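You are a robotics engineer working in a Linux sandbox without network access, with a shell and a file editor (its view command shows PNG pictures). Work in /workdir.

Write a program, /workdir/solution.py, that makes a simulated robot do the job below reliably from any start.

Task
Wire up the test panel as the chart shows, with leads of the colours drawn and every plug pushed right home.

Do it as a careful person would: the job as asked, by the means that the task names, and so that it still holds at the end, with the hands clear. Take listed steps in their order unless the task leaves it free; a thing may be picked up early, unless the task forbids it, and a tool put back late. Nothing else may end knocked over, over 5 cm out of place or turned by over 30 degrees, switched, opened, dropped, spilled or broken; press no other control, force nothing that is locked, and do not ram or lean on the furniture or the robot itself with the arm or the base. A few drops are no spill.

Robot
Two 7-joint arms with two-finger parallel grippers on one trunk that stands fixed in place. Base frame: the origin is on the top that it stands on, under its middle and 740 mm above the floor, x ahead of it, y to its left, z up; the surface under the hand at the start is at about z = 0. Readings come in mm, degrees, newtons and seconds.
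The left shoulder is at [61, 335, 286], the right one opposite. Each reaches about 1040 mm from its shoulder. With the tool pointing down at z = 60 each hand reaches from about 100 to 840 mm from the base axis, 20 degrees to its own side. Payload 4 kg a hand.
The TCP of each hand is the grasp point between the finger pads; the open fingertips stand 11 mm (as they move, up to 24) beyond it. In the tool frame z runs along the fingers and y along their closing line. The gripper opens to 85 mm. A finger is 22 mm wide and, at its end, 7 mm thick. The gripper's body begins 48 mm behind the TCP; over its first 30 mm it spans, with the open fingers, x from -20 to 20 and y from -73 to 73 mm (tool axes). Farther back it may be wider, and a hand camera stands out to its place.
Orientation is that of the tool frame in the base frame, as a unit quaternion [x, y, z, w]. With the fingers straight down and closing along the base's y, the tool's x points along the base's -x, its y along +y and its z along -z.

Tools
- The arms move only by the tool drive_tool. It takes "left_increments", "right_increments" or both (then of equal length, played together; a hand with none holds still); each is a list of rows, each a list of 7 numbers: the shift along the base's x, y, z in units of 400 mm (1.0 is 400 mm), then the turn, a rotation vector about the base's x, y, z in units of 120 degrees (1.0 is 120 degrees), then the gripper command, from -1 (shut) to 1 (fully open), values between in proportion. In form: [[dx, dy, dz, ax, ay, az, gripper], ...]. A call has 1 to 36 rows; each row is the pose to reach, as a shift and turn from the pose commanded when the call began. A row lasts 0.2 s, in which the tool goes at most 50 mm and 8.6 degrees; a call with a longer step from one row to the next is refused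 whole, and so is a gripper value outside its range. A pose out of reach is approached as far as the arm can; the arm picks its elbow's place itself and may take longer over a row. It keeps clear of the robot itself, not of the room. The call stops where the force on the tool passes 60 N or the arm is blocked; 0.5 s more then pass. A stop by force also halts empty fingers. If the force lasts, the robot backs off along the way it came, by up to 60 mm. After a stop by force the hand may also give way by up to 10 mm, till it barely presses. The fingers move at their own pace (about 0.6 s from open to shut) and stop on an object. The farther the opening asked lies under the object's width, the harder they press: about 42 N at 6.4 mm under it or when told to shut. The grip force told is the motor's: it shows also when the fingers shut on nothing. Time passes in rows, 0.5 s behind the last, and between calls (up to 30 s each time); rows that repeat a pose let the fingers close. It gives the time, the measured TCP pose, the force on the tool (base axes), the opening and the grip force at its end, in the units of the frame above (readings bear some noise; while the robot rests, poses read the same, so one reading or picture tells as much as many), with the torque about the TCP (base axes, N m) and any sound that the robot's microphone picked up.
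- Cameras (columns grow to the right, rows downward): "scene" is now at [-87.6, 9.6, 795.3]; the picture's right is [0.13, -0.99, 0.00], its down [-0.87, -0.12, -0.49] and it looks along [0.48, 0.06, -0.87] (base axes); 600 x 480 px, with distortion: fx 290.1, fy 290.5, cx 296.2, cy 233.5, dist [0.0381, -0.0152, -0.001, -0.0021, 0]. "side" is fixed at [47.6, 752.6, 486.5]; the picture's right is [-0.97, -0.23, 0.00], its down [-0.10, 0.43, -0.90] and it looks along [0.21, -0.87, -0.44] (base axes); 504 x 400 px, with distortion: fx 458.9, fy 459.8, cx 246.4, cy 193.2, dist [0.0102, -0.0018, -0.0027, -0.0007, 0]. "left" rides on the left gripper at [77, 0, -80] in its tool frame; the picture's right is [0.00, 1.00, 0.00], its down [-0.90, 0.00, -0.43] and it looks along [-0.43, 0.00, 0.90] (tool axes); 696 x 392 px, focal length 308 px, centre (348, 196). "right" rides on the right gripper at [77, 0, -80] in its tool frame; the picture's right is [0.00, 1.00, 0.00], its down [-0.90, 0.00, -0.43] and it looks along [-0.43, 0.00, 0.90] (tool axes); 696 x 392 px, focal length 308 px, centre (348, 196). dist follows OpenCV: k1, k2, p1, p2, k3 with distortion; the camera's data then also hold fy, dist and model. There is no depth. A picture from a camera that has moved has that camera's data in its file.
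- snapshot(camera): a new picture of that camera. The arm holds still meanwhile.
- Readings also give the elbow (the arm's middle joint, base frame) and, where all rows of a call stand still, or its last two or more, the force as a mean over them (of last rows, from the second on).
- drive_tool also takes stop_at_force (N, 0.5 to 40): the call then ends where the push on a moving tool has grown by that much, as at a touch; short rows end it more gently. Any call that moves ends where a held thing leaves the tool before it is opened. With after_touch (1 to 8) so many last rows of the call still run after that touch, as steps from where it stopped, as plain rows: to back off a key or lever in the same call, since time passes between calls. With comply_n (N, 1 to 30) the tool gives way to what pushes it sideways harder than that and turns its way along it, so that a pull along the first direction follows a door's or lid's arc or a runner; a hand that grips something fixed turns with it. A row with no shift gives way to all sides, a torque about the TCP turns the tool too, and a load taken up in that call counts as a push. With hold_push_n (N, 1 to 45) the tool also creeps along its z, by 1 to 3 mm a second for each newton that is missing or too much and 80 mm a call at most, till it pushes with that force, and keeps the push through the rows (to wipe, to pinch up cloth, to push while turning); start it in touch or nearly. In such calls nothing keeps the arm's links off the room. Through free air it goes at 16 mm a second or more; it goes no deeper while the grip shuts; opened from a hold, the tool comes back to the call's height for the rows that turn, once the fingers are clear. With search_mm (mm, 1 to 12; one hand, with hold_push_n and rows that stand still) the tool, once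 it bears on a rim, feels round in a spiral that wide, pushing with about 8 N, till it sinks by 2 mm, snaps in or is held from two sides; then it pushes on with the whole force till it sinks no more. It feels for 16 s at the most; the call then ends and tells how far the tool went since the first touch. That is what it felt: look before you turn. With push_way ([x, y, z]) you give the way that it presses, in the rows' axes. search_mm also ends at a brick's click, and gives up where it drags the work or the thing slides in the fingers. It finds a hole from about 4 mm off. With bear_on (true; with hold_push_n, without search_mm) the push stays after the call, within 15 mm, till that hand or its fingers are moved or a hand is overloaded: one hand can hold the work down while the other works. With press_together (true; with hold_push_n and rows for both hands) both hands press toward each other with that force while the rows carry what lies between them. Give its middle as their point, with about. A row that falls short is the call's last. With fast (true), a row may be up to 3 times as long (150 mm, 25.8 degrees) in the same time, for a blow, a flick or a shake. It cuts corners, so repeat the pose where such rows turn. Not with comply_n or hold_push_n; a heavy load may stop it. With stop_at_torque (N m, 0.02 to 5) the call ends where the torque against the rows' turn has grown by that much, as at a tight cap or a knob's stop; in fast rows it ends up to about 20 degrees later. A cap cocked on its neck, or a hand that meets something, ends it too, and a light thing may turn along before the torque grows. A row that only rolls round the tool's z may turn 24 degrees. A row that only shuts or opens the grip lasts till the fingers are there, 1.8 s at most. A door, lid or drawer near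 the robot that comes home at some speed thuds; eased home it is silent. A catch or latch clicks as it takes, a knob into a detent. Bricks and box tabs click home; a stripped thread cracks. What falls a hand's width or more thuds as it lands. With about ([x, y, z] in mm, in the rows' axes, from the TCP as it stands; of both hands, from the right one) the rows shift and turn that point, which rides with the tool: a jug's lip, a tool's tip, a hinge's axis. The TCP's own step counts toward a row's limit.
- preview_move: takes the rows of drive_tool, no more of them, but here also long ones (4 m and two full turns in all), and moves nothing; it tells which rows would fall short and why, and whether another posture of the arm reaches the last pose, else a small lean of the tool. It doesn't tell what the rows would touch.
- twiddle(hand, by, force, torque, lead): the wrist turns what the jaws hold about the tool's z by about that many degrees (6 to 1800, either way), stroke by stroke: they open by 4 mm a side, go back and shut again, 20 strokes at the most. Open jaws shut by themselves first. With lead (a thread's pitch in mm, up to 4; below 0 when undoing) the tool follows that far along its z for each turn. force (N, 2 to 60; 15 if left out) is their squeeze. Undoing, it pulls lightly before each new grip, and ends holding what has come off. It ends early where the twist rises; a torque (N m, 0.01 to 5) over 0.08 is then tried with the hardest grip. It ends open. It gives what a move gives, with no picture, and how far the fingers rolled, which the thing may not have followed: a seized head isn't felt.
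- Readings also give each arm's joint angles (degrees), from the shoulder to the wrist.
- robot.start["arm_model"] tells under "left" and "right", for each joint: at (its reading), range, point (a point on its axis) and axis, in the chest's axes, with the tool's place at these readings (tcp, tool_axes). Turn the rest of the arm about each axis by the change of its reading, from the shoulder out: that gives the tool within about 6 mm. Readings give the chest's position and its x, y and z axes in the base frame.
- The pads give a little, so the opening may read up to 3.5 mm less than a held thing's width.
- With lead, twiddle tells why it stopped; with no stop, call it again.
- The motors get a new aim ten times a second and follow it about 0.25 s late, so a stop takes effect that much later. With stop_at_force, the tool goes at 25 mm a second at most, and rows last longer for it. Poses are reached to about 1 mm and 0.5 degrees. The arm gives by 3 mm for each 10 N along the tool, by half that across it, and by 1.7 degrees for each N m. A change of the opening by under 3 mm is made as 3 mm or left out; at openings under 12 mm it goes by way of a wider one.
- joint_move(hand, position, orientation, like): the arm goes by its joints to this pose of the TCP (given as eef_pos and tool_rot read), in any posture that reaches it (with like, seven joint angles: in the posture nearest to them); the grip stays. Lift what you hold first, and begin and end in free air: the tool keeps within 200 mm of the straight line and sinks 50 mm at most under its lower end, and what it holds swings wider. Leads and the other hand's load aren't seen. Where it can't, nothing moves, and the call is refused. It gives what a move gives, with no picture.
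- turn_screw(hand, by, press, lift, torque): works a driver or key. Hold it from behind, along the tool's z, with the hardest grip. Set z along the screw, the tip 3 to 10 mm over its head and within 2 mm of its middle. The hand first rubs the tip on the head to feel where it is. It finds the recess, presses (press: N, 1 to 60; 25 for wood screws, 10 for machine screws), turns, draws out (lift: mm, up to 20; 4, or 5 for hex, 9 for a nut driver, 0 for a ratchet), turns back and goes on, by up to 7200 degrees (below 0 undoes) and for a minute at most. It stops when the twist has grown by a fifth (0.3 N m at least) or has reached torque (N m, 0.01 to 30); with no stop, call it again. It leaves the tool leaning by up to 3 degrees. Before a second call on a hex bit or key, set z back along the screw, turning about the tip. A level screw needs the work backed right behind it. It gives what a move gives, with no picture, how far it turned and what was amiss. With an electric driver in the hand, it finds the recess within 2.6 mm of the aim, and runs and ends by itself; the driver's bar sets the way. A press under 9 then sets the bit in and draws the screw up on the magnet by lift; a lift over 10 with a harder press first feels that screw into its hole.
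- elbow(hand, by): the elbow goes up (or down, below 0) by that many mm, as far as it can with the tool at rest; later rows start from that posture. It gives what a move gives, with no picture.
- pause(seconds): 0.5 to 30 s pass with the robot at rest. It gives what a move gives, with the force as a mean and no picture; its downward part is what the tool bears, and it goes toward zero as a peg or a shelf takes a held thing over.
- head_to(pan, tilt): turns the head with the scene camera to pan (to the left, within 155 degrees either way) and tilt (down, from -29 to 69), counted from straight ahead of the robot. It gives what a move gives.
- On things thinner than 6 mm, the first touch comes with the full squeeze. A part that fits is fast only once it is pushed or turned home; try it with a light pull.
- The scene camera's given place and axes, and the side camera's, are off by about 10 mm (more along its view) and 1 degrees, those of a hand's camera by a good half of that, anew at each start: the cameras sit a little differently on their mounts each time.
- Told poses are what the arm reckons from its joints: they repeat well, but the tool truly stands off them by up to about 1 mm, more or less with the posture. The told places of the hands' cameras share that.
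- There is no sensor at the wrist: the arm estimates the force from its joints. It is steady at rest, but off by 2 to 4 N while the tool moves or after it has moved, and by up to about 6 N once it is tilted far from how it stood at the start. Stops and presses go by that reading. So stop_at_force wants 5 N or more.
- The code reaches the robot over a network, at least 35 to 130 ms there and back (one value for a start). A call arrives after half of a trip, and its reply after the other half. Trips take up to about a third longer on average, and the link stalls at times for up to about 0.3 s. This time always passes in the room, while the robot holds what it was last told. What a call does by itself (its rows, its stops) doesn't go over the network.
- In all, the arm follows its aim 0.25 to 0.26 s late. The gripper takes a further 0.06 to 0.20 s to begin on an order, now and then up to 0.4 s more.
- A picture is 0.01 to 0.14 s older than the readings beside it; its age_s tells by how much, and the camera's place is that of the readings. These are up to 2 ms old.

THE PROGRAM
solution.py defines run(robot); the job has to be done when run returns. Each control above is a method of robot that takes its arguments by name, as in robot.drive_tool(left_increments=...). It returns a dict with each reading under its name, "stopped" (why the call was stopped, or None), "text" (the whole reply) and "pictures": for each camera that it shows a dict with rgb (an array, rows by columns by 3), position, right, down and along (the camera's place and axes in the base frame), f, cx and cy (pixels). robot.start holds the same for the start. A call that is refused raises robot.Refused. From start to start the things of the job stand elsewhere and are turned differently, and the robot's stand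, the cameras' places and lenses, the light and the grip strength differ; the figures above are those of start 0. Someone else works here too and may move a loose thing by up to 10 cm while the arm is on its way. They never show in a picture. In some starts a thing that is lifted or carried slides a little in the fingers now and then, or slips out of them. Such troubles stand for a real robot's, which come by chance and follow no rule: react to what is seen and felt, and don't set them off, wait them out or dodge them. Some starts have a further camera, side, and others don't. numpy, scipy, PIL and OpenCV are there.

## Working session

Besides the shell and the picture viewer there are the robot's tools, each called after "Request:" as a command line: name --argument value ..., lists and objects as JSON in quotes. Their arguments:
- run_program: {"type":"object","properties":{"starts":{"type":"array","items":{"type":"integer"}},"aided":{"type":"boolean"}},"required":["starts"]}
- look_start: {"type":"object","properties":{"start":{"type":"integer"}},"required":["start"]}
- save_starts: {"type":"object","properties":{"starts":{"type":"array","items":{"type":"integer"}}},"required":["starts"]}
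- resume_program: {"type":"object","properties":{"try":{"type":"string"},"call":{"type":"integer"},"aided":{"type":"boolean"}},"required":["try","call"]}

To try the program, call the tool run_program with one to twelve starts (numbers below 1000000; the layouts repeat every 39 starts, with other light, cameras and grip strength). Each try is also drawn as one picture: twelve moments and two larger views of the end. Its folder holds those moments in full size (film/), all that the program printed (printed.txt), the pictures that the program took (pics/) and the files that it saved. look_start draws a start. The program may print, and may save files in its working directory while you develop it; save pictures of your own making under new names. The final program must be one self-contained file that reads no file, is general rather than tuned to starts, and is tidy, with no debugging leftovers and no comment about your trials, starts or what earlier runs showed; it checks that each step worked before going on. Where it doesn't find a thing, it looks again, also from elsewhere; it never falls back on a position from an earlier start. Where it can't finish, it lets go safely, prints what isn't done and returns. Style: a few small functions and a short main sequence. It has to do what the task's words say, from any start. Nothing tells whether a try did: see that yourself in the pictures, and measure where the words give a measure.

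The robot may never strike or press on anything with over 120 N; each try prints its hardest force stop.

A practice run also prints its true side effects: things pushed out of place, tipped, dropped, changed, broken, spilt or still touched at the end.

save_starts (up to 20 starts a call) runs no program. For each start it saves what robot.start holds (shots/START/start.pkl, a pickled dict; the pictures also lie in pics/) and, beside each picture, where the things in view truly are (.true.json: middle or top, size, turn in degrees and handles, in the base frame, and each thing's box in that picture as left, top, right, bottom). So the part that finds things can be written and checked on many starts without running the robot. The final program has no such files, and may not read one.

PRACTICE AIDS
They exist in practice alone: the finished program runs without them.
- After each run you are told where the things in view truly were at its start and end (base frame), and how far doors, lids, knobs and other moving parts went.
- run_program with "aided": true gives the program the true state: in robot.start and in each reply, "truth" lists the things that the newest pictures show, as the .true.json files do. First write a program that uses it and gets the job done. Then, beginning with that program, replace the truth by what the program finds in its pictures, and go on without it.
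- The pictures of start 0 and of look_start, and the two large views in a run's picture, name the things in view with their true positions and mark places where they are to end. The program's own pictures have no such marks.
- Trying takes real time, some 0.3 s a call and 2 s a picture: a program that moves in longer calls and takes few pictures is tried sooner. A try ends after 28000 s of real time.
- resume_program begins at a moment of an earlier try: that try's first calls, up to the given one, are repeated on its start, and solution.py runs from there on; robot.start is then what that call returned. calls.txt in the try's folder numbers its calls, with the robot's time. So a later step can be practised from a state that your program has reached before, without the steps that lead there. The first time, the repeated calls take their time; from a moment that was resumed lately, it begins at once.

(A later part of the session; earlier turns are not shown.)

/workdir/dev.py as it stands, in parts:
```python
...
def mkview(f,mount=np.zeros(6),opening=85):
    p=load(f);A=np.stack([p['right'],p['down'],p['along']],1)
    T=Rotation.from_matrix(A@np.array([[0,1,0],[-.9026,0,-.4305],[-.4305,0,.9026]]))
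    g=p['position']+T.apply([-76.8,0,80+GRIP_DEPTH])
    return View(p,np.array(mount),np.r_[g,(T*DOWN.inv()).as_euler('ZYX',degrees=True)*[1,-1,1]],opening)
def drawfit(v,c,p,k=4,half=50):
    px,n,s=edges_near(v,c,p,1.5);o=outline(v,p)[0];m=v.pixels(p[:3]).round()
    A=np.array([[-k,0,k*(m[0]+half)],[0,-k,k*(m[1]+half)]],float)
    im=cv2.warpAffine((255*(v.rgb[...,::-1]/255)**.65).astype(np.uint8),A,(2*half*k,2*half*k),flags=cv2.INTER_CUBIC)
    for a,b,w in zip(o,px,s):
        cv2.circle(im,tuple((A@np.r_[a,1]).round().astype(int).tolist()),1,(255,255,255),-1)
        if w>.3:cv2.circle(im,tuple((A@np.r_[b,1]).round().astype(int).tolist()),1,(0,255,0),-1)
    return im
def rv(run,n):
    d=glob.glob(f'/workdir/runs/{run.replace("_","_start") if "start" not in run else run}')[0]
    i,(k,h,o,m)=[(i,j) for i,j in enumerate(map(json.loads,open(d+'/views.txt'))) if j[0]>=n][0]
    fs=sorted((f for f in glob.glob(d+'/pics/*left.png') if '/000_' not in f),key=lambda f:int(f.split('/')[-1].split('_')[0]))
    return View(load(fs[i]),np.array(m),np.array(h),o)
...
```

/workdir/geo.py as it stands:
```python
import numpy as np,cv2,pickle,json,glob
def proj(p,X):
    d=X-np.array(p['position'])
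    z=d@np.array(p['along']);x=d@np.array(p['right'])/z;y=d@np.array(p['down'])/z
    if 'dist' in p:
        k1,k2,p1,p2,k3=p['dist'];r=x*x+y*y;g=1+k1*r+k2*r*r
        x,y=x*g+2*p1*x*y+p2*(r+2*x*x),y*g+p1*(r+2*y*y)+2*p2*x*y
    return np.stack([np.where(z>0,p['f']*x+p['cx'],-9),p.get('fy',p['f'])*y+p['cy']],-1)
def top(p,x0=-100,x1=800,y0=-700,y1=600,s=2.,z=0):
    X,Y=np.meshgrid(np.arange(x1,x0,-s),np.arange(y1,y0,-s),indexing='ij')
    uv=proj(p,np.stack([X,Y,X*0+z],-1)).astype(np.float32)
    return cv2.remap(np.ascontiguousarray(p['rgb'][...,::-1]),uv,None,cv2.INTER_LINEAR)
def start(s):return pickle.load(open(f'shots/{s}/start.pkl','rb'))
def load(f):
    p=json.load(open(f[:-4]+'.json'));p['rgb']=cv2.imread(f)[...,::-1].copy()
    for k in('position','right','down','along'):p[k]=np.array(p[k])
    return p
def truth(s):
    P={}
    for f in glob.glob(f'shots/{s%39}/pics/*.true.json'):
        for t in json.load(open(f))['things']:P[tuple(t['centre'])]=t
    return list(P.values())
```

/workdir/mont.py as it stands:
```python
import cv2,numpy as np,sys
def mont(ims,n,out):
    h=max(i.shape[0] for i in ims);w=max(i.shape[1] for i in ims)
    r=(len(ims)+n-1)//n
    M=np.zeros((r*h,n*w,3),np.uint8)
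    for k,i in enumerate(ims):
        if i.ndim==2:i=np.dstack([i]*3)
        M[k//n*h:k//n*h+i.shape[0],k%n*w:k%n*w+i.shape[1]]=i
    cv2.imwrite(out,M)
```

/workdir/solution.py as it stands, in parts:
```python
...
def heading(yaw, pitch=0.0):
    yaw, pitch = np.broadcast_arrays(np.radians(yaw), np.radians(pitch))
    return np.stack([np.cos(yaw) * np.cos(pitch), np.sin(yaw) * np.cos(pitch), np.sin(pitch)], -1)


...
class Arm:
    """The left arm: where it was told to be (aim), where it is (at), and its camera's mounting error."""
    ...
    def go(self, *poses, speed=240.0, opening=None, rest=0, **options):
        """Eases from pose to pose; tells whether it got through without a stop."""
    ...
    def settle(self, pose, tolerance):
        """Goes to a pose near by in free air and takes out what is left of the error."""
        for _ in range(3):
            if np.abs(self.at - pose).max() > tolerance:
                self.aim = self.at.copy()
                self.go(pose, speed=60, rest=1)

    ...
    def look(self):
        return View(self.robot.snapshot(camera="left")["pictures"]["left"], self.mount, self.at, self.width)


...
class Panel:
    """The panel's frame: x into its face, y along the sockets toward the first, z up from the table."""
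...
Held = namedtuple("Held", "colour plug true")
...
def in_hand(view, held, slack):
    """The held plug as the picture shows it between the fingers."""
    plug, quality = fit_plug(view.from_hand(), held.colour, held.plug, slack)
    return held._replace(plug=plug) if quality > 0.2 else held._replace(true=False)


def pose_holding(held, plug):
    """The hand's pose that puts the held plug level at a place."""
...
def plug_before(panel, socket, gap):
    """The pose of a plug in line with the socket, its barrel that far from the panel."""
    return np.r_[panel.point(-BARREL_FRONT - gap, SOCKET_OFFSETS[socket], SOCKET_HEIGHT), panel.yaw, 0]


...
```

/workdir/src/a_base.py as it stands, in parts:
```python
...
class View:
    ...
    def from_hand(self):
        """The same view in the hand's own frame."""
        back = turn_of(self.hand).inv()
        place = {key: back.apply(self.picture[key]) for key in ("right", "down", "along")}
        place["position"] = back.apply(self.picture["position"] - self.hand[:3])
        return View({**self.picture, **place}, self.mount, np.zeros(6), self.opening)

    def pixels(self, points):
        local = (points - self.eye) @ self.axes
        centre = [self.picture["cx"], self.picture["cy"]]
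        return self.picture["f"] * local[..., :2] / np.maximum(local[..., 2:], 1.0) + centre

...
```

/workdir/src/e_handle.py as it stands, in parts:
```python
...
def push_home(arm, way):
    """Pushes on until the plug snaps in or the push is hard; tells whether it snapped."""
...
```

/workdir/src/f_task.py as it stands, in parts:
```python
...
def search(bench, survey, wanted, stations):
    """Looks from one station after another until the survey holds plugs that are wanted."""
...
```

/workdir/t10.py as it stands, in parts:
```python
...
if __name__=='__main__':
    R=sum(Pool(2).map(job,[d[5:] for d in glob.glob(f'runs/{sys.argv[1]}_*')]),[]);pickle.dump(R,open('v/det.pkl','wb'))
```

```bash
cd /workdir && awk '$1>=246 && $1<=292' runs/010_start30/log.txt | cut -c1-170 | sed 's/([0-9. ]*) ->/->/' ; awk '$1>=280 && $1<=288' runs/010_start30/moves.txt | cut -c1-75; echo; awk '$1>=186 && $1<=210' runs/010_start22/log.txt | cut -c1-170| sed 's/([0-9. ]*) ->/->/' ; awk '$1>=199 && $1<=207' runs/010_start22/moves.txt | cut -c1-75
```

```text
249 471s >plug_first_end  3 6 black
251 474s  survey v251 red[-97.9 -30.2 12] red[-100.9 -85.7 18] yel[17.5 -336.2 -6] yel[-10.7 376.3 168] yel[13 -279.2 -12] blu[-4.7 454.3 168] bla[-71 -133.7 -12] bla[-66
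251 474s  >park   red [177.2 -79.7 5.6 12.0 0.0]
253 479s   survey v253 red[-97.9 -30.2 12] red[-100.9 -85.7 18] yel[17.5 -336.2 -6] yel[-10.7 376.3 168] yel[13 -279.2 -12] yel[189 391.1 6] blu[-4.7 454.3 168] blu[189 4
253 479s   >pick_up  red [177.2 -79.7 5.6 12.0 0.0]
255 485s    =fit_plug v255 red [180.2 -79.7 5.6 12.0 0.0] -> ([178.5 -79.5 5.7 10.9 -1.0] 1.00)
255 485s    =fit_plug v255 red [174.4 -81.0 5.6 192.0 0.0] -> ([172.0 -80.7 5.6 190.5 1.2] 0.67)
257 486s    =fit_plug v257 red [178.5 -79.5 5.7 10.9 -1.0] -> ([178.4 -79.2 5.7 10.7 -0.5] 1.00)
260 489s    =fit_plug v260 red [5.9 0.0 -1.5 0.0 0.1] -> ([5.9 0.2 -1.4 0.3 -0.8] 0.57)
260 489s   =pick_up -> (red [5.9 0.2 -1.4 0.3 -0.8] True)
260 489s   >trail_lead  [235.0 355.5 0.0] 0.02 [459.1 355.3 6.9 -0.2 0.8 0.0]
263 505s   >lay_down  (red [5.9 0.2 -1.4 0.3 -0.8] True) [465.0 355.6 5.6 0.0 0.0]
265 509s    STOP stopped in row 3 (left hand): the force on the tool changed by as much as was asked; the commanded pose now lies on the row's line, as far along as the t
269 517s  survey v269 red[-11.3 412.2 -168] yel[18.3 -336.3 -6] yel[-9.9 376.2 168] yel[13.9 -277.8 -6] blu[-8.3 455.7 168] bla[-71.6 -183.2 -48] bla[-14.5 118.2 90] bla[
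269 517s  =roomiest  # [160.2 -128.6 0.0] # 45 -> [160.2 -123.6 5.6 -110.9 0.0]
269 517s  >pick_up  black [203.6 -232.8 5.6 -48.0 0.0]
271 522s   =fit_plug v271 black [205.1 -234.3 5.6 -48.0 0.0] -> ([205.6 -234.8 5.7 -48.6 0.5] 0.95)
271 522s   =fit_plug v271 black [201.1 -229.8 5.6 132.0 0.0] -> ([201.1 -229.6 5.6 131.1 0.1] 0.73)
273 524s   =fit_plug v273 black [205.6 -234.8 5.7 -48.6 0.5] -> ([205.6 -234.7 5.7 -48.6 0.5] 0.81)
276 527s   =fit_plug v276 black [6.1 0.0 -1.4 0.0 0.2] -> ([6.1 0.3 -1.5 0.1 -0.1] 0.52)
276 527s  =pick_up -> (black [6.1 0.3 -1.5 0.1 -0.1] True)
276 527s  >trail_lead  [150.2 -149.7 5.6] 50 [227.0 46.2 43.4 -0.0 0.1 0.0]
278 539s  >enter_socket  (black [6.1 0.3 -1.5 0.1 -0.1] True) 3
280 541s   =fit_plug v280 black [6.1 0.3 -1.5 0.1 -0.1] -> ([6.0 0.3 -1.6 0.1 -5.6] 0.42)
280 541s   =socket_shift v280 P[275.1 -49.5 0.0] 3 -> [-0.0 0.3 -0.0]
282 544s   STOP stopped in row 7 (left hand): the force on the tool changed by as much as was asked; the commanded pose now lies on the row's line, as far along as the to
284 546s   =fit_plug v284 black [6.0 0.3 -1.6 0.1 -5.6] -> ([5.9 0.3 -2.1 -0.1 -7.4] 0.43)
284 546s   =socket_shift v284 P[275.1 -49.5 0.0] 3 -> [-0.0 0.3 0.2]
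286 549s   STOP stopped in row 7 (left hand): the force on the tool changed by as much as was asked; the commanded pose now lies on the row's line, as far along as the to
288 550s   =fit_plug v288 black [6.0 0.3 -1.6 0.1 -5.6] -> ([6.0 0.1 -0.5 0.1 -0.5] 0.57)
288 550s   =socket_shift v288 P[275.1 -49.5 0.0] 3 -> [-0.0 0.0 0.2]
290 554s   STOP stopped in row 7 (left hand): the force on the tool changed by as much as was asked; the commanded pose now lies on the row's line, as far along as the to
292 555s   =fit_plug v292 black [6.0 0.1 -0.5 0.1 -0.5] -> ([5.9 0.4 -0.9 -0.2 -3.5] 0.46)
292 555s   =socket_shift v292 P[275.1 -49.5 0.0] 3 -> [-0.0 0.2 -0.2]
281 543s [235.0 46.7 43.4 0.2 5.6 0.2] F [1.1 -0.2 -0.6] w 11.70 q 26 39 -5
282 544s [241.5 46.9 43.2 -0.0 5.2 0.2] F [1.2 -0.2 -1.8] w 11.70 q 25 40 -
283 546s [227.3 46.2 43.8 0.0 5.8 0.0] F [1.4 1.0 -1.3] w 11.70 q 28 39 -51
285 547s [234.7 46.0 45.8 0.0 5.8 0.0] F [1.4 0.6 -0.1] w 11.70 q 27 39 -52
286 549s [241.4 46.5 45.6 0.0 5.8 0.0] F [-0.3 0.4 -0.6] w 11.70 q 26 39 -5
287 550s [227.3 46.6 45.4 -0.5 5.8 0.0] F [2.2 0.7 -0.5] w 11.70 q 28 38 -5

186 317s   =fit_plug v186 black [413.4 -4.0 42.0 0.0 0.0] (4 1 0.10 1 0.20) (front pin) -> ([413.2 -4.3 42.0 -0.6 0.0] 0.92)
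186 317s  =seat_gap  black 3 -> -0.75
186 317s =plug_first_end -> ([309.5 -174.0 5.6 -110.9 0.0] ([365.5 -275.7 5.6 0.0 0.0] [362.5 -332.7 5.6 0.0 0.0]))
186 317s >plug_second_end  3 6 black [309.5 -174.0 5.6 -110.9 0.0] ([365.5 -275.7 5.6 0.0 0.0] [362.5 -332.7 5.6 0.0 0.0])
188 320s  survey v188 yel[-68.1 -289.8 12] yel[-54.7 -346.8 12] bla[-96.5 -69.2 -54]
188 320s  >pick_up  black [328.1 -169.2 5.6 -54.0 0.0]
190 325s   =fit_plug v190 black [328.1 -167.7 5.6 -54.0 0.0] -> ([327.7 -167.6 5.9 -54.4 0.3] 1.00)
190 325s   =fit_plug v190 black [324.5 -162.9 5.6 126.0 0.0] -> ([323.9 -162.2 5.7 125.0 0.3] 0.68)
192 326s   =fit_plug v192 black [327.7 -167.6 5.9 -54.4 0.3] -> ([328.2 -167.7 5.9 -54.5 0.8] 0.98)
195 329s   =fit_plug v195 black [6.2 0.0 -0.7 0.0 0.0] -> ([6.3 -0.5 -0.7 -0.1 0.5] 0.60)
195 329s  =pick_up -> (black [6.3 -0.5 -0.7 -0.1 0.5] True)
195 329s  >enter_socket  (black [6.3 -0.5 -0.7 -0.1 0.5] True) 6
198 334s   =fit_plug v198 black [6.3 -0.5 -0.7 -0.1 0.5] -> ([6.4 0.0 1.5 -0.2 2.1] 0.50)
198 334s   =socket_shift v198 P[424.5 -99.9 0.0] 6 -> [0.0 -0.2 -0.2]
201 338s   STOP stopped in row 7 (left hand): the force on the tool changed by as much as was asked; the commanded pose now lies on the row's line, as far along as the to
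203 340s   =fit_plug v203 black [6.4 0.0 1.5 -0.2 2.1] -> ([6.6 -0.4 1.3 -0.3 1.8] 0.50)
203 340s   =socket_shift v203 P[424.5 -99.9 0.0] 6 -> [0.0 -0.3 0.0]
205 343s  =enter_socket -> (True (black [6.4 0.0 1.5 -0.2 2.1] True))
199 335s [384.3 -119.3 40.5 0.1 -1.9 0.2] F [-0.3 -1.7 -0.2] w 11.20 q 29 6
200 336s [384.0 -120.4 41.3 0.1 -2.4 0.0] F [0.1 -0.7 -0.3] w 11.20 q 28 60
201 338s [390.8 -119.8 42.0 0.1 -2.7 0.2] F [0.0 -0.3 -0.3] w 11.20 q 28 60
202 340s [375.7 -120.6 40.2 0.5 -1.9 -0.3] F [0.4 -0.3 -2.3] w 11.20 q 29 5
204 341s [384.1 -120.6 42.6 0.0 -2.1 0.1] F [0.4 -1.1 -0.5] w 11.20 q 29 60
205 343s [394.7 -119.6 42.2 0.1 -1.9 0.2] F [-4.6 2.2 1.8] w 11.20 q 28 60 
206 344s [398.5 -119.5 42.1 0.1 -1.9 0.2] F [-4.9 0.8 1.3] w 11.20 q 28 60 
207 345s [399.4 -119.4 42.1 0.1 -2.2 0.3] F [-8.3 2.7 2.4] w 11.20 q 28 60 
```

```bash
cd /workdir && cat > t13.py <<'E'
import re,sys,glob,numpy as np
np.set_printoptions(precision=1,suppress=True,linewidth=190)
for d in sorted(glob.glob(f'runs/{sys.argv[1]}_start*')):
    out=[];N=0
    for l in open(d+'/log.txt'):
        m=re.match(r'(\d+) .*=fit_plug v\d+ (\w+) \[(.*?)\] \((0.40 1 3|3 1 0.25).*-> \(\[(.*?)\] ([\d.]+)',l)
        if m:
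            a,b=(np.array(m[i].split(),float) for i in(3,5));N+=1
            if (abs(b-a)>[1.2,1,1,2,2]).any() or float(m[6])<.35:out.append(f"{m[1]}{m[2][:3]}{'P' if m[4][0]=='3' else ''}{b-a}{m[6]}".replace('  ',' '))
    print(d[5:],N,*out)
E
python t13.py 010; awk '$1>=288 && $1<=296' runs/010_start13/moves.txt | cut -c1-230; ls runs/010_start13; grep -n "" runs/010_start13/printed.txt | tail -5 | cut -c1-300
```

```text
010_start1 22 304blu[ 0.1 -0.6 1.3 0.1 -2.6]0.60 328bluP[ 1.7 -0.2 -0.1 0. -3.2]0.36 331blu[ 0.  0.3 -0.3 -0.1 -4.1]0.54
010_start13 16 292blaP[-0.2 -1.9 0.  0.9 -1.4]0.43 338bluP[-0.3 0.6 0. -0.  2.1]0.62
010_start21 17 118redP[ 0.  0.1 0.  0.2 -5.6]0.60 121red[-0.2 0.4 0.4 -0.1 -3.3]0.49 259bla[-0.1 -0.1 -1.3 -0.6 -2.9]0.41 263bla[ 0. -0.1 1.7 0.1 3.8]0.42 346yel[ 0. -0.2 1.4 -0.2 -2.3]0.59
010_start22 25 198bla[ 0.1 0.5 2.2 -0.1 1.6]0.50 414yelP[ 0.5 -0.2 0. -0.1 -3.7]0.35 417yel[ 0.  -0.4  0.5 -0.2 -10.6]0.49 432yel[ -0.1 -0.1  0.3  0. -10.4]0.50 461yel[ 0.1 -0.1 1.1 0.1 1.6]0.52
010_start3 26 69red[ 0.  0.1 -0.3 0.4 2.4]0.58 196bla[ 0.1 -0.1 1.7 -0.2 0.9]0.53 274bluP[ 0.1 -0.1 0.  0.  2.1]0.62 280blu[ 0.1 0.1 2.7 0.1 -1.2]0.60 302bluP[ 0. -0.1 0.1 0.1 4. ]0.56
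010_start30 20 166red[-0.2 -0.2 1.4 -0.1 -3.3]0.57 280bla[-0.1 0. -0.1 0. -5.5]0.42 288bla[ 0. -0.2 1.1 0.  5.1]0.57 292bla[-0.1 0.3 -0.4 -0.3 -3. ]0.46 307blaP[-0.2 0.2 -0.1 0.1 -4.7]0.51 398yel[0.2 0.1 1.1 0.1 3.4]0.58 421yelP[ 0.6 0.5 -0.1 -0.5 -8.1]0.42 424yel[-0.2 0.  0.  0.4 -2.3]0.50
010_start37 19 70red[-0.2 0.  1.  0.4 -2.8]0.60 95red[-0.3 -0.7 1.5 0.1 -1.9]0.61 289yel[-0.2 -0.5 1.2 0.1 -0.6]0.58
010_start8 26 70red[-0.2 0.1 1.1 -0.3 0.1]0.60 122red[-0.2 -0.3 1.1 0.1 -2. ]0.54 144redP[-0.1 0.6 0.  0.1 -3.9]0.60 234yelP[ 0.6 0.7 0. -0.1 -7.8]0.58 237yel[-0.1 -0.1 0.7 -0.1 -4. ]0.46 263yel[-0.1 0.  0.8 0.1 -2.2]0.54 295blu[-0.1 0.4 0. -0.1 -3. ]0.51 320bluP[0.3 0.6 0. 0. 5.3]0.58
288 532s [310.8 94.5 27.9 -2.2 7.8 0.3] F [0.2 1.2 -0.3] w 24.40 q 18 38 -42 130 -113 -33 -112
290 534s [311.2 94.6 8.7 -2.2 7.9 0.0] F [-0.9 0.3 3.2] w 24.40 q 21 40 -38 131 -107 -31 -118
291 535s [310.8 96.4 6.9 -2.1 7.7 0.1] F [-0.1 2.8 0.4] w 12.90 q 21 40 -38 131 -106 -30 -118
293 537s [310.9 94.1 107.5 -2.3 8.3 0.1] F [-0.3 1.2 -0.8] w 0.00 q 7 29 -57 125 -133 -44 -93 stopped in row 5 (left hand): the held thing left the tool; the commanded pose is now the measured one
294 538s [311.1 94.1 107.6 -2.3 8.3 0.1] F [-0.1 1.4 -0.3] w 24.10 q 7 29 -57 125 -133 -44 -93
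295 540s [310.4 93.4 160.5 -2.3 8.3 0.1] F [-0.6 0.3 -0.5] w 24.10 q -1 23 -65 120 -143 -51 -83
296 542s [290.2 59.8 370.3 -0.0 0.1 0.1] F [0.2 1.1 0.3] w 24.10 q -7 18 -77 84 -162 -92 -69
calls.txt
film
film.png
log.txt
moves.txt
pics
printed.txt
solution.py
views.txt
21:! 427 pick_up the hand cannot get at a black plug
22:! 437 pick_up no black plug lies where one seemed to be
23:! 447 pick_up no black plug lies where one seemed to be
24:Not done: the yellow lead from 10 to 12; no black plug lies where one seemed to be.
25:end 465 876.6 114
```

```bash
cd /workdir && cat > t14.py <<'E'
exec(open('dev.py').read())
import re
ims=[]
for a in sys.argv[1:]:
    run,n=a.split('/');n=int(n)
    l=[l for l in open(f'runs/{run.replace("_","_start")}/log.txt') if f'=fit_plug v{n} ' in l][-1]
    m=re.search(r'v\d+ (\w+) .*-> \(\[(.*?)\]',l);p=np.array(m[2].split(),float)
    v=rv(run,n);v=v.from_hand() if abs(p[0])<30 else v
    im=drawfit(v,m[1],p,3,60);cv2.putText(im,a,(3,14),0,.5,(0,255,255));ims.append(im)
mont(ims,4,'v/m.png')
E
rm -f v/m.png; python t14.py 010_13/289 010_13/292 010_22/414 010_22/417 010_22/432 010_8/234 010_8/237 010_30/421 010_3/280 010_22/198 010_30/280 010_30/288
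```

```text
(no output)
```

View /workdir/v/m.png

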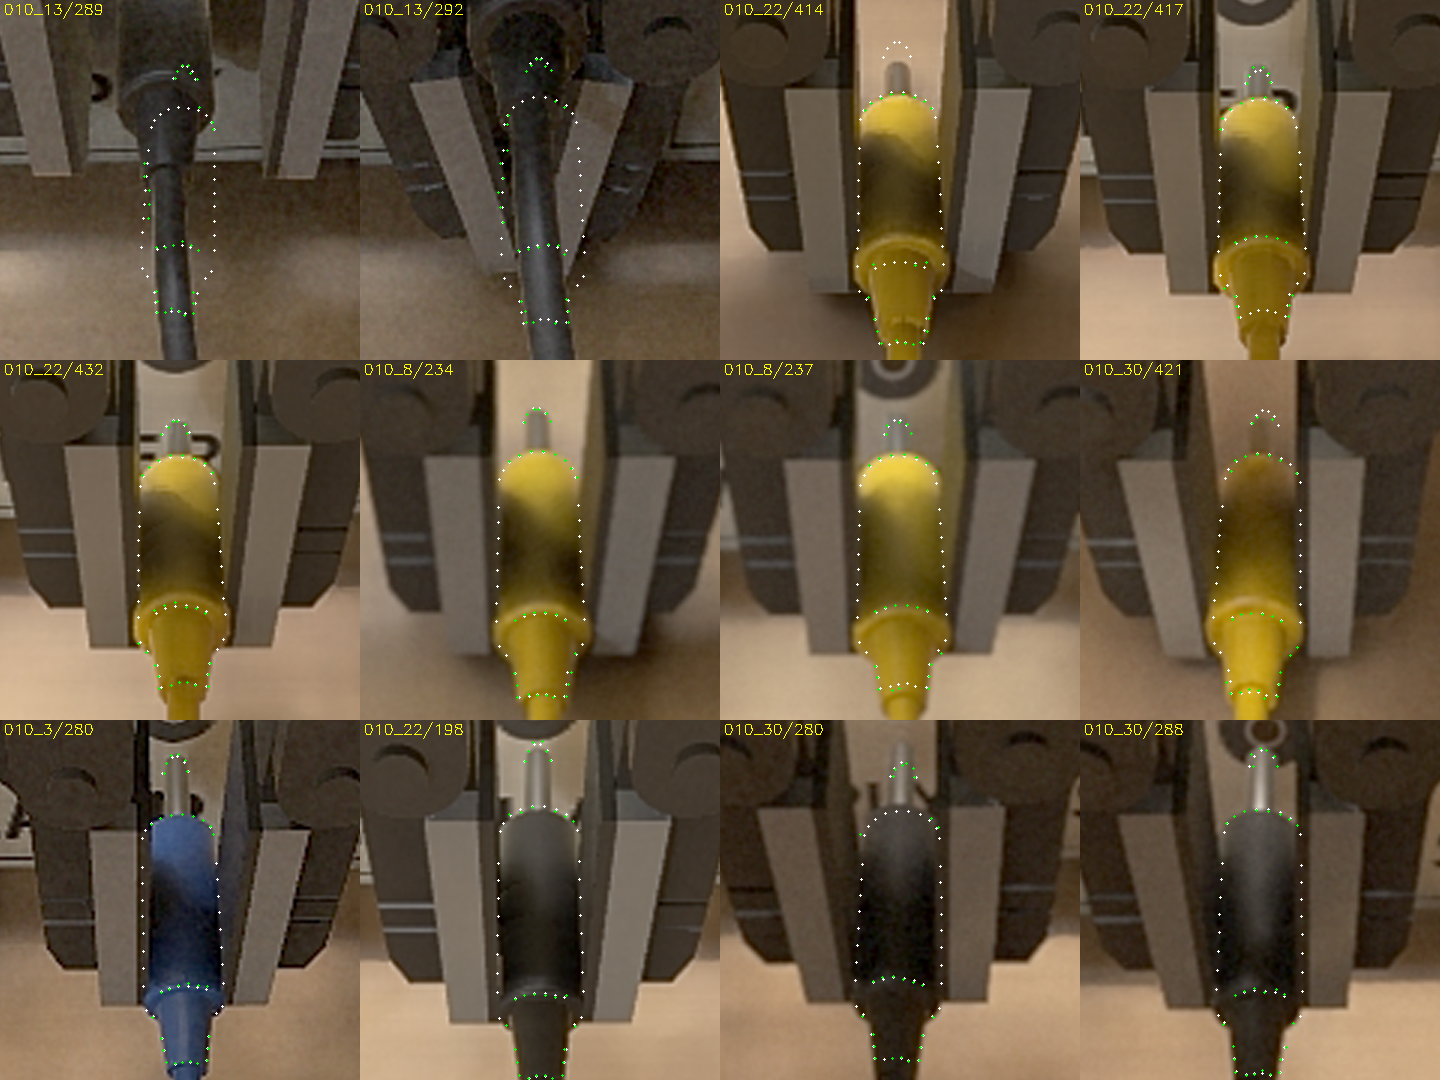

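```bash
cd /workdir && cat > t15.py <<'E'
exec(open('dev.py').read())
for a in '010_22/198 010_22/203 010_3/280 010_3/196 010_30/280 010_30/166 010_37/95 010_21/259 010_21/346 010_8/122 010_1/304'.split():
    run,n=a.split('/');v=rv(run,int(n));h=v.from_hand();print(a,h.picture['position'],h.picture['along'],v.picture.get('age_s'))
for run in ['010_22','010_3']:
    N=[json.loads(l)[0] for l in open(f'runs/{run.replace("_","_start")}/views.txt')]
    P=np.array([np.r_[(h:=rv(run,n).from_hand()).picture['position'],h.pixels(np.array([34.,0,0]))] for n in N]);print(np.median(P,0),P.std(0),np.percentile(abs(P-np.median(P,0)),95,axis=0))
E
python t15.py; python -c "
import pickle;s=pickle.load(open('/workdir/shots/3/start.pkl','rb'));print(s.keys(),s['pictures']['left'].keys())"
```

```text
010_22/198 [-76.78   0.49  99.54] [ 0.43  0.   -0.9 ] 0.043
010_22/203 [-76.56   0.11  99.44] [ 0.43  0.   -0.9 ] 0.046
010_3/280 [-76.28   0.5   99.8 ] [ 0.43 -0.   -0.9 ] 0.023
010_3/196 [-76.47   0.34  99.49] [ 0.43 -0.   -0.9 ] 0.018
010_30/280 [-76.56   0.29  99.35] [ 0.43  0.   -0.9 ] 0.047
010_30/166 [-76.47   0.29  99.65] [ 0.43  0.   -0.9 ] 0.037
010_37/95 [-76.24   0.31  99.65] [ 0.43 -0.   -0.9 ] 0.051
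010_21/259 [-76.38   0.46  99.44] [ 0.43 -0.   -0.9 ] 0.049
010_21/346 [-76.33   0.02  99.19] [ 0.43 -0.   -0.9 ] 0.035
010_8/122 [-76.54   0.01  99.75] [ 0.43  0.   -0.9 ] 0.067
010_1/304 [-76.44  -0.02  99.49] [ 0.43  0.   -0.9 ] 0.089
[-76.56   0.24  99.55 341.08 328.77] [0.16 0.18 0.16 1.09 0.93] [0.29 0.32 0.33 1.5  1.13]
[-76.53   0.27  99.55 335.05 316.69] [0.17 0.16 0.16 2.12 1.18] [0.31 0.3  0.34 2.06 0.9 ]
dict_keys(['stopped', 'text', 't', 'left_eef_pos', 'left_tool_rot', 'left_ft_force', 'left_ft_torque', 'left_width', 'left_grip_force', 'left_joint angles', 'left_elbow', 'right_eef_pos', 'right_tool_rot', 'right_ft_force', 'right_ft_torque', 'right_width', 'right_grip_force', 'right_joint angles', 'right_elbow', 'chest position', 'chest axes', 'pictures', 'arm_model']) dict_keys(['position', 'right', 'down', 'along', 'f', 'cx', 'cy', 'age_s', 'rgb'])
```

```bash
cd /workdir && cat > t16.py <<'E'
exec(open('dev.py').read())
ims=[]
for a in sys.argv[1:]:
    run,n=a.split('/');v=rv(run,int(n))
    im=cv2.resize((255*(v.rgb[200:350,300:380][::-1,::-1,::-1]/255)**.65).astype(np.uint8),None,fx=3,fy=3,interpolation=cv2.INTER_CUBIC)
    for y in range(0,450,30):cv2.line(im,(0,y),(240,y),(0,255,0),1) if y%90==0 else None
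    cv2.putText(im,a,(3,14),0,.5,(0,255,255));ims.append(im)
mont(ims,6,'v/m.png')
E
grep -h "3 1 0.25" runs/010_start3/log.txt | cut -c1-20 | tr '\n' ' '; rm -f v/m.png; python t16.py 010_22/195 010_22/198 010_22/203 010_3/274 010_3/280 010_3/283 010_3/193 010_3/196 010_30/276 010_30/280 010_30/284 010_30/288; awk '$1>=192 && $1<=198' runs/010_start22/moves.txt | cut -c1-80;  awk '$1>=270 && $1<=286' runs/010_start3/moves.txt | cut -c1-80
```

```text
32 66s    =fit_plug  49 104s    =fit_plug 65 140s   =fit_plug  90 179s   =fit_plug  115 209s   =fit_plug 142 250s   =fit_plug 166 280s   =fit_plug 193 322s   =fit_plug 218 353s   =fit_plug 245 396s   =fit_plug 274 440s   =fit_plug 302 490s   =fit_plug 330 530s   =fit_plug 358 578s   =fit_plug 193 328s [324.7 -162.7 6.8 -54.4 -0.0 0.0] F [1.3 0.1 -0.8] w 24.40 q 34 66 -58 
194 329s [324.6 -162.7 6.6 -54.4 -0.0 0.0] F [1.4 0.1 -0.8] w 11.20 q 34 66 -58 
196 331s [324.8 -162.9 70.2 -54.4 0.1 -0.1] F [-0.3 -0.9 -2.2] w 11.20 q 34 62 -
197 334s [376.3 -120.1 42.8 0.1 -0.3 -0.1] F [0.6 -0.6 -0.5] w 11.20 q 29 58 -50
270 437s [367.4 477.0 26.9 -169.7 0.2 0.2] F [-1.0 0.1 0.2] w 24.40 q -71 84 -97
272 439s [367.8 477.0 7.3 -169.7 0.2 0.2] F [-2.3 -0.1 1.9] w 24.40 q -71 86 -94
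273 440s [367.8 477.0 7.3 -169.7 0.2 0.2] F [-2.3 -0.2 1.9] w 11.70 q -71 86 -94
275 448s [383.6 477.5 336.4 -11.2 0.3 -0.2] F [-2.9 0.3 -1.0] w 11.70 q -83 26 -
276 455s [313.8 -125.9 350.1 50.6 0.2 -0.2] F [-0.6 1.1 2.9] w 11.20 q 38 38 -54
277 456s [313.8 -125.8 350.3 50.6 0.2 -0.2] F [-0.6 1.0 2.9] w 11.20 q 38 38 -54
278 461s [326.9 -5.8 150.7 25.3 0.4 0.0] F [-2.0 -2.1 1.0] w 11.20 q 14 39 -61 1
279 463s [326.7 -6.2 44.0 0.5 -1.6 0.0] F [-0.5 0.8 0.8] w 11.70 q 15 52 -58 106
281 464s [334.4 -5.9 41.4 0.0 -0.7 0.2] F [-2.6 0.9 0.9] w 11.20 q 16 52 -57 106
282 466s [345.4 -6.1 42.1 0.0 -0.9 0.3] F [-6.6 -0.3 0.6] w 11.20 q 15 53 -57 10
283 468s [349.0 -6.1 42.3 -0.1 -1.0 0.2] F [-7.6 -1.3 0.3] w 11.20 q 15 53 -57 1
284 468s [350.8 -6.0 42.3 -0.1 -1.0 0.3] F [-11.3 1.6 3.9] w 11.20 q 14 54 -58 1
285 469s [351.7 -6.0 42.4 -0.3 -1.3 0.3] F [-14.8 1.9 4.7] w 11.20 q 14 54 -58 1
286 470s [354.3 -5.8 42.4 -0.3 -1.3 0.3] F [-16.0 1.5 4.7] w 11.20 q 14 54 -58 1
```

View /workdir/v/m.png

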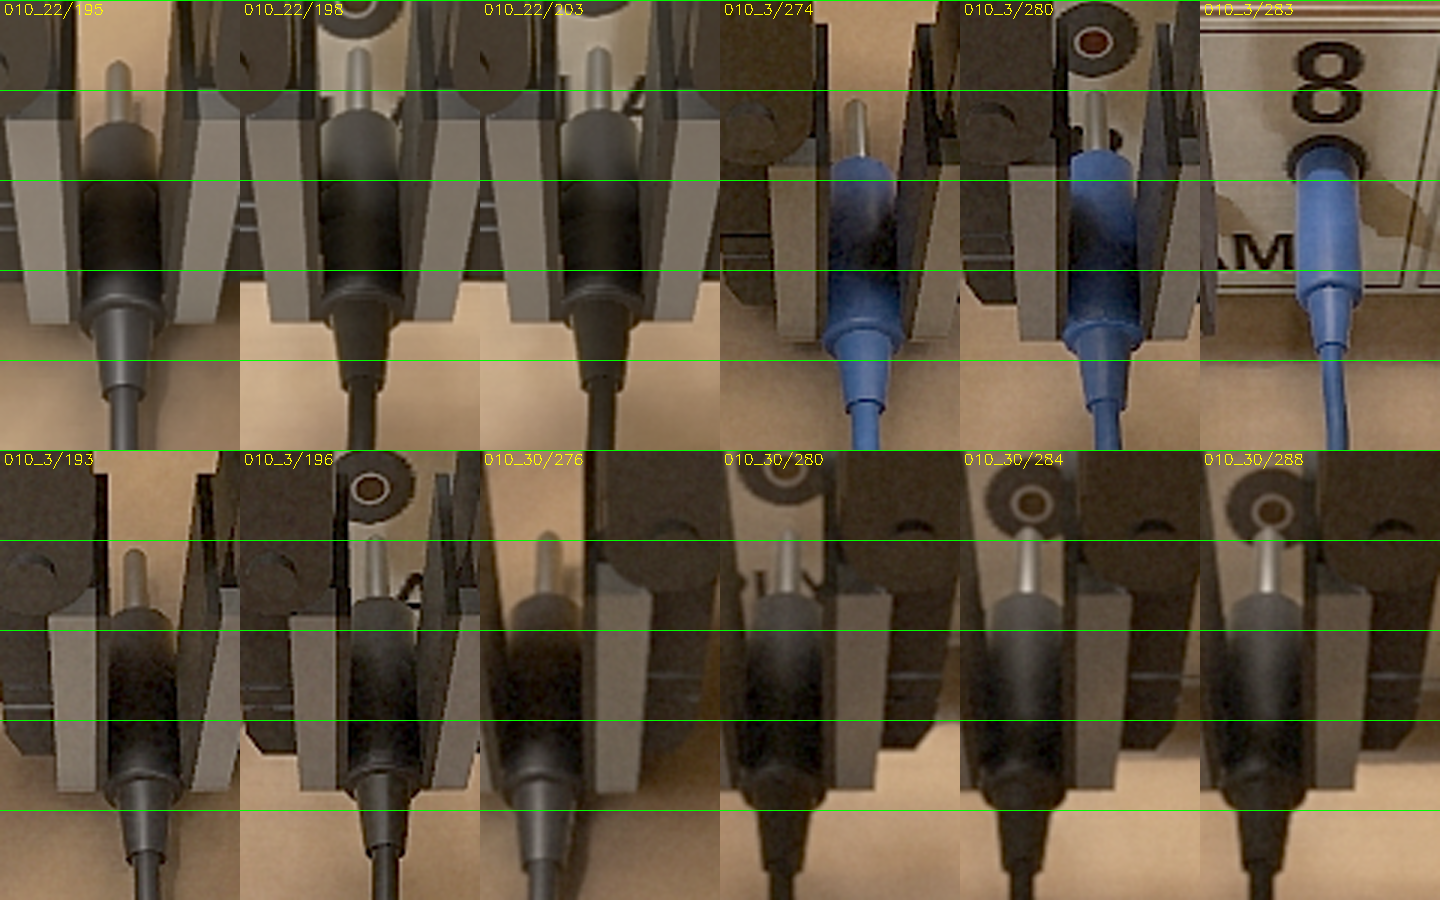

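```bash
cd /workdir && cat > t17.py <<'E'
import pickle,numpy as np
np.set_printoptions(precision=2,suppress=True,linewidth=190)
D=pickle.load(open('v/det.pkl','rb'));print(type(D[0]),len(D))
import matplotlib;matplotlib.use('Agg');import matplotlib.pyplot as P
f,A=P.subplots(1,3,figsize=(15,5))
B=[d for d in D if d['c']=='black'];C=[d for d in D if d['c']!='black']
A[0].scatter([d['loc'][0] for d in B],[d['s'] for d in B],c=[abs(d['p'][3]) for d in B],s=12)
A[1].scatter([d['loc'][1] for d in B],[d['s'] for d in B],c=[d['loc'][0]>-26 for d in B],s=12)
A[2].scatter([d['loc'][0] for d in C],[d['s'] for d in C],c=[d['c'][0] for d in C],s=8)
P.tight_layout();P.savefig('v/m.png',dpi=80)
E
rm -f v/m.png; python t17.py
```

```text
<class 'dict'> 1950Traceback (most recent call last):
  File "/workdir/t17.py", line 4, in <module>
    import matplotlib;matplotlib.use('Agg');import matplotlib.pyplot as P
    ^^^^^^^^^^^^^^^^^
ModuleNotFoundError: No module named 'matplotlib'
```

View /workdir/v/m.png

```text
The path /workdir/v/m.png does not exist. Please provide a valid path.
```

```bash
cd /workdir && cat > t17.py <<'E'
import pickle,numpy as np
np.set_printoptions(precision=2,suppress=True,linewidth=190)
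D=pickle.load(open('v/det.pkl','rb'))
xs=[-400,-100,-60,-40,-30,-22,-15,-5,10,300];ss=[.45,.5,.55,.6,.65,.7,.75,.8,.85,1]
print(xs,ss)
for nm,B in (('black par',[d for d in D if d['c']=='black' and 60<abs(d['p'][3])<120]),('black other',[d for d in D if d['c']=='black' and not 60<abs(d['p'][3])<120]),('col',[d for d in D if d['c']!='black'])):
    print(nm);print(np.histogram2d([d['loc'][0] for d in B],[d['s'] for d in B],[xs,ss])[0].astype(int))
E
python t17.py
```

```text
[-400, -100, -60, -40, -30, -22, -15, -5, 10, 300] [0.45, 0.5, 0.55, 0.6, 0.65, 0.7, 0.75, 0.8, 0.85, 1]
black par
[[ 1  0  0  0  0  0  0  0  0]
 [ 0  0  0  0  0  0  0  1  0]
 [ 0  0  0  0  0  0  0  0  0]
 [ 0  0  0  0  0  0  0  0  0]
 [ 1  0  0  0  0  0  0  0  0]
 [22 18  7  2  1  1  2  0  0]
 [69 66 40 17  8  4  0  0  1]
 [ 1  0  0  0  0  0  0  0  0]
 [ 7  0  0  0  0  0  0  0  0]]
black other
[[  0   0   0   0   0   0   3   5   8]
 [  3   0   0   0   0   0   0   4 112]
 [  1   4   2   0   0   0   0   3  32]
 [  0   5   6   3   0   0   0   0   1]
 [  0   0   2   0   1   1   0   0   0]
 [  0   1   0   0   0   0   0   0   0]
 [  2   0   1   0   0   0   0   0   0]
 [  0   0   0   0   0   0   0   0   0]
 [  2   1   0   0   0   0   0   0   0]]
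col
[[  2   1   1   0   1   1   0   0  79]
 [ 11   0   2   3   0   0   1   0 243]
 [  0   1   0   0   1   1   1   0 163]
 [  0   0   0   0   0   0   0   0  70]
 [  0   0   0   0   0   0   0   0  29]
 [  1   0   0   0   0   0   0   0  19]
 [  3   0   2   1   0   5  20  30 306]
 [ 11   1   2   1   3   0   2   4  79]
 [  7   2   2  13   3   2   9  24 315]]
```

```bash
cd /workdir && grep -n -E "enter_socket|=adjust|socket_shift" runs/009_start0/log.txt | head -8 | cut -c1-200; sed -n '60,74p' runs/009_start0/calls.txt | cut -c1-110; awk '$1>=66 && $1<=73' runs/009_start0/moves.txt | cut -c1-80; tail -1 runs/009_start0/views.txt
```

```text
1:11 31s =adjust (v5 v8 v11) P[375.0 0.0 0.0] [0.0 0.0 0.0 0.0 0.0 0.0] 12 -> (P[375.1 -0.4 0.2] [-1.1 -0.5 -2.1 -0.0 0.1 0.2])
2:23 46s =adjust (v5 v8 v11 v14 v17 v20 v23) P[375.1 -0.4 0.2] [-1.1 -0.5 -2.1 -0.0 0.1 0.2] 12 -> (P[375.1 0.2 0.0] [0.2 -1.1 -2.0 -0.1 -0.0 0.3])
3:23 46s =adjust (v5 v8 v11 v14 v17 v20 v23) P[375.1 0.2 0.0] [0.2 -1.1 -2.0 -0.1 -0.0 0.3] 3 -> (P[375.1 0.1 0.0] [0.1 -1.1 -2.0 -0.1 -0.0 0.3])
44:95 177s  >enter_socket  (red [6.8 -0.3 -1.5 0.6 -4.8] True) 0
46:98 180s   =socket_shift v98 P[375.1 0.1 0.0] 0 -> [0.0 0.0 0.0]
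47:100 184s  =enter_socket -> (True (red [6.6 -0.2 -0.1 0.4 -6.2] True))
60:123 212s  >enter_socket  (red [5.8 -0.3 -1.4 -0.1 1.0] True) 2
62:126 219s   =socket_shift v126 P[375.1 0.1 0.0] 2 -> [0.0 -0.0 -0.2]
60 111.7 s drive_tool
61 113.4 s drive_tool
62 113.5 s snapshot
63 121.4 s drive_tool
64 122.5 s drive_tool
65 127.3 s drive_tool
66 128.2 s drive_tool
67 130.8 s drive_tool
68 132.1 s drive_tool
69 133.5 s drive_tool
70 135.4 s drive_tool
71 138.9 s drive_tool
72 139.0 s snapshot
73 141.7 s drive_tool
74 144.3 s drive_tool
66 128s [558.9 385.4 150.1 0.1 -0.3 -0.1] F [0.5 0.2 0.2] w 11.60 q -41 52 -69 8
67 131s [559.0 385.6 21.3 0.2 -0.6 -0.1] F [0.6 -0.7 0.0] w 11.60 q -38 62 -60 9
68 132s [558.7 385.7 8.0 0.2 -0.6 -0.1] F [-0.1 -0.7 0.4] w 11.60 q -38 63 -59 9
69 134s [558.7 385.8 8.2 0.2 -0.6 -0.1] F [0.0 -0.7 0.5] w 24.10 q -38 63 -59 93
70 135s [558.3 386.0 191.0 0.2 -0.5 -0.1] F [0.3 -0.9 -1.9] w 24.10 q -41 50 -71
71 139s [274.5 140.3 269.8 0.3 -15.1 0.1] F [0.5 -0.5 -1.2] w 85.30 q -24 29 -82
73 142s [274.6 140.4 269.8 0.3 -15.1 0.1] F [0.5 -0.5 -1.2] w 85.30 q -24 29 -82
[476, [332.26100066298875, 208.09984400265196, 65.90003899933701, 0.4583642498602103, -0.11458968739338195, 0.0004583593607044353], 36.0, [0.0941086556858846, -1.1342033572809436, -2.0198045803379907, -0.14469562101210337, -0.020604095935175728, 0.27522034847813925]]
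```

```bash
cd /workdir && cat src/[a-y]_*.py > solution.py && cat >> solution.py <<'E'

def run(robot):
    np.set_printoptions(precision=1,suppress=True)
    r=robot.pause(seconds=0.5)
    class R:
        start=r
        def __getattr__(s,n):return getattr(robot,n)
    arm=Arm(R());arm.opening=0;arm.mount=np.array([.094,-1.134,-2.02,-.145,-.02,.275]);panel=Panel(375.1,.1,0)
    held=Held('red',np.array([5.8,-.3,-1.4,-.1,1.]),True);way=heading(0.)
    for dy,dz in [(0,-3.5),(0,4),(3.5,0),(0,-6)]:
        start=pose_holding(held,plug_before(panel,2,30))+[0,dy,dz,0,0,0]
        arm.settle(start+[8,0,0,0,0,0],.8)
        arm.go(arm.aim+[13,0,0,0,0,0],speed=15,stop_at_force=10);t=arm.reply['t']
        print(dy,dz,arm.at-start)
        arm.go(arm.aim,hold_push_n=9,search_mm=6,push_way=[1,0,0])
        print(arm.at-start,arm.force,round(arm.reply['t']-t),arm.reply['stopped'],[l for l in arm.reply['text'].split('\n') if not l.startswith(('t:','left_','right_','chest','head pan'))])
        arm.aim=arm.at.copy();arm.go(arm.aim-[arm.at[0]-start[0],0,0,0,0,0],speed=40,rest=1)
        print(in_hand(arm.look(),held,(1,1,3,.5,6)).plug)
E
```

```text
(no output)
```

Request:
resume_program --try "009_start0" --call 126

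```text
start 0: the program ran to its end; ended at 271 s after 21 calls; force stops 0; side effects: tp red1 a is still touched; picture: runs/011_start0/film.png
truly, at the start (base frame, mm): red patch lead middle [149.0, 247.0, 4.0]; red banana plug middle [235.0, 303.0, 6.0], turned -73.0 degrees; red banana plug middle [252.0, 246.0, 6.0], turned -75.0 degrees; red patch lead middle [209.0, -42.0, 3.0]; red banana plug middle [307.0, -11.0, 6.0], turned -89.0 degrees; red banana plug middle [308.0, -69.0, 6.0], turned -89.0 degrees; yellow patch lead middle [235.0, -260.0, 3.0]; yellow banana plug middle [337.0, -278.0, 6.0], turned -116.0 degrees; yellow banana plug middle [311.0, -330.0, 6.0], turned -116.0 degrees; yellow patch lead middle [197.0, 87.0, 3.0]; yellow banana plug middle [298.0, 106.0, 6.0], turned -96.0 degrees; yellow banana plug middle [292.0, 49.0, 6.0], turned -96.0 degrees; blue patch lead middle [223.0, 242.0, 3.0]; blue banana plug middle [323.0, 220.0, 6.0], turned -120.0 degrees; blue banana plug middle [295.0, 169.0, 6.0], turned -119.0 degrees; black patch lead middle [155.0, -143.0, 3.0]
truly, at the end (base frame, mm): red patch lead middle [266.0, 182.0, 23.0]; red banana plug middle [333.0, 132.0, 43.0], turned -90.0 degrees; red banana plug middle [363.0, 208.0, 42.0], turned -90.0 degrees; red patch lead middle [209.0, -42.0, 3.0]; red banana plug middle [307.0, -11.0, 6.0], turned -89.0 degrees; red banana plug middle [308.0, -69.0, 6.0], turned -89.0 degrees; yellow patch lead middle [235.0, -260.0, 3.0]; yellow banana plug middle [337.0, -278.0, 6.0], turned -116.0 degrees; yellow banana plug middle [311.0, -330.0, 6.0], turned -116.0 degrees; yellow patch lead middle [472.0, 428.0, 16.0]; yellow banana plug middle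 [564.0, 381.0, 6.0], turned 81.0 degrees; yellow banana plug middle [368.0, 387.0, 6.0], turned -72.0 degrees; blue patch lead middle [462.0, 538.0, 3.0]; blue banana plug middle [565.0, 464.0, 6.0], turned -124.0 degrees; blue banana plug middle [370.0, 452.0, 6.0], turned 149.0 degrees; black patch lead middle [155.0, -143.0, 3.0]
0 -3.5 [13.7 -0.1 -0.2 -0.2 -0.3 -0.1]
[25.1 -0.4  4.6  0.5 -1.1  1.6] [-0.3  0.1 -0.7] 6 stopped in row 1 (left hand): it sank and bears again, or is held from two sides; the commanded pose is now the measured one ["left joints allow a turn about the tool's z of: [290.0, -130.0]", 'the left tool went since the first touch: [11.3, -0.6, 4.8]', 'stopped in row 1 (left hand): it sank and bears again, or is held from two sides; the commanded pose is now the measured one']
[ 6.2 -0.5 -1.6 -0.   0.7]
0 4 [13.6  0.7 -0.1  0.  -0.1  0. ]
[23.6 -0.  -2.5  0.  -1.9 -0.1] [-2.1  0.3 -1.8] 5 stopped in row 1 (left hand): it sank and bears again, or is held from two sides; the commanded pose is now the measured one ["left joints allow a turn about the tool's z of: [280.0, -130.0]", 'the left tool went since the first touch: [10.5, -0.3, -2.5]', 'stopped in row 1 (left hand): it sank and bears again, or is held from two sides; the commanded pose is now the measured one']
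[ 6.5 -0.2 -2.2  0.   0.7]
3.5 0 [13.8  1.1  0.  -0.2 -0.5  0.3]
[23.4 -3.   1.3 -0.6 -1.4 -0. ] [-1.3 -2.1 -1.6] 6 stopped in row 1 (left hand): it sank and bears again, or is held from two sides; the commanded pose is now the measured one ["left joints allow a turn about the tool's z of: [280.0, -130.0]", 'the left tool went since the first touch: [10.1, -3.4, 1.7]', 'stopped in row 1 (left hand): it sank and bears again, or is held from two sides; the commanded pose is now the measured one']
[ 6.4 -0.4 -1.8 -0.1  0.2]
0 -6 [14.   0.8 -0.1 -0.1 -0.1  0. ]
[24.6  0.   7.3  0.1 -0.9  0.7] [-1.3  0.  -0.3] 13 stopped in row 1 (left hand): it sank and bears again, or is held from two sides; the commanded pose is now the measured one ["left joints allow a turn about the tool's z of: [280.0, -130.0]", 'the left tool went since the first touch: [11.2, -1.0, 6.9]', 'stopped in row 1 (left hand): it sank and bears again, or is held from two sides; the commanded pose is now the measured one']
[ 5.7 -0.2 -1.4 -0.1 -0.4]
```

```bash
cd /workdir && cat > t18.py <<'E'
import re,sys,glob,numpy as np
np.set_printoptions(precision=0,suppress=True,linewidth=190)
R=[];K=[]
for d in sorted(glob.glob(f'runs/{sys.argv[1]}_start*')):
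    t=open(d+'/log.txt').read()
    for m in re.finditer(r'=plug_first_end -> \(\[(.*?)\].*?>pick_up  \w+ \[(.*?)\]',t,re.S):
        a,b=(np.array(m[i].split(),float) for i in(1,2));R.append([*(b-a)[:2],a[3],b[3]])
R=np.array(R);print(len(R));print(np.percentile(R,[0,10,50,90,100],axis=0))
E
python t18.py 010; grep -h -B1 "seat_gap  black" runs/010*/log.txt | grep fit_plug | awk '{print $NF}' | sort | head -5 | tr '\n' ' '; grep -h "seat_gap" runs/010*/log.txt | awk '{print $NF}' | sort -n | sed -n '1p;2p;$p' | tr '\n' ' '; grep -h -c "push_home.*False" runs/010*/log.txt | tr '\n' ' '
```

```text
35
[[ -15.  -13. -142. -138.]
 [   8.    5. -128.  -78.]
 [  20.   14. -111.  -54.]
 [  27.   34. -111.  -48.]
 [  32.   56. -103.  138.]]
0.85) 0.87) 0.88) 0.89) 0.89) -1.62 -1.33 0.78 0 0 0 0 0 0 0 0 
```

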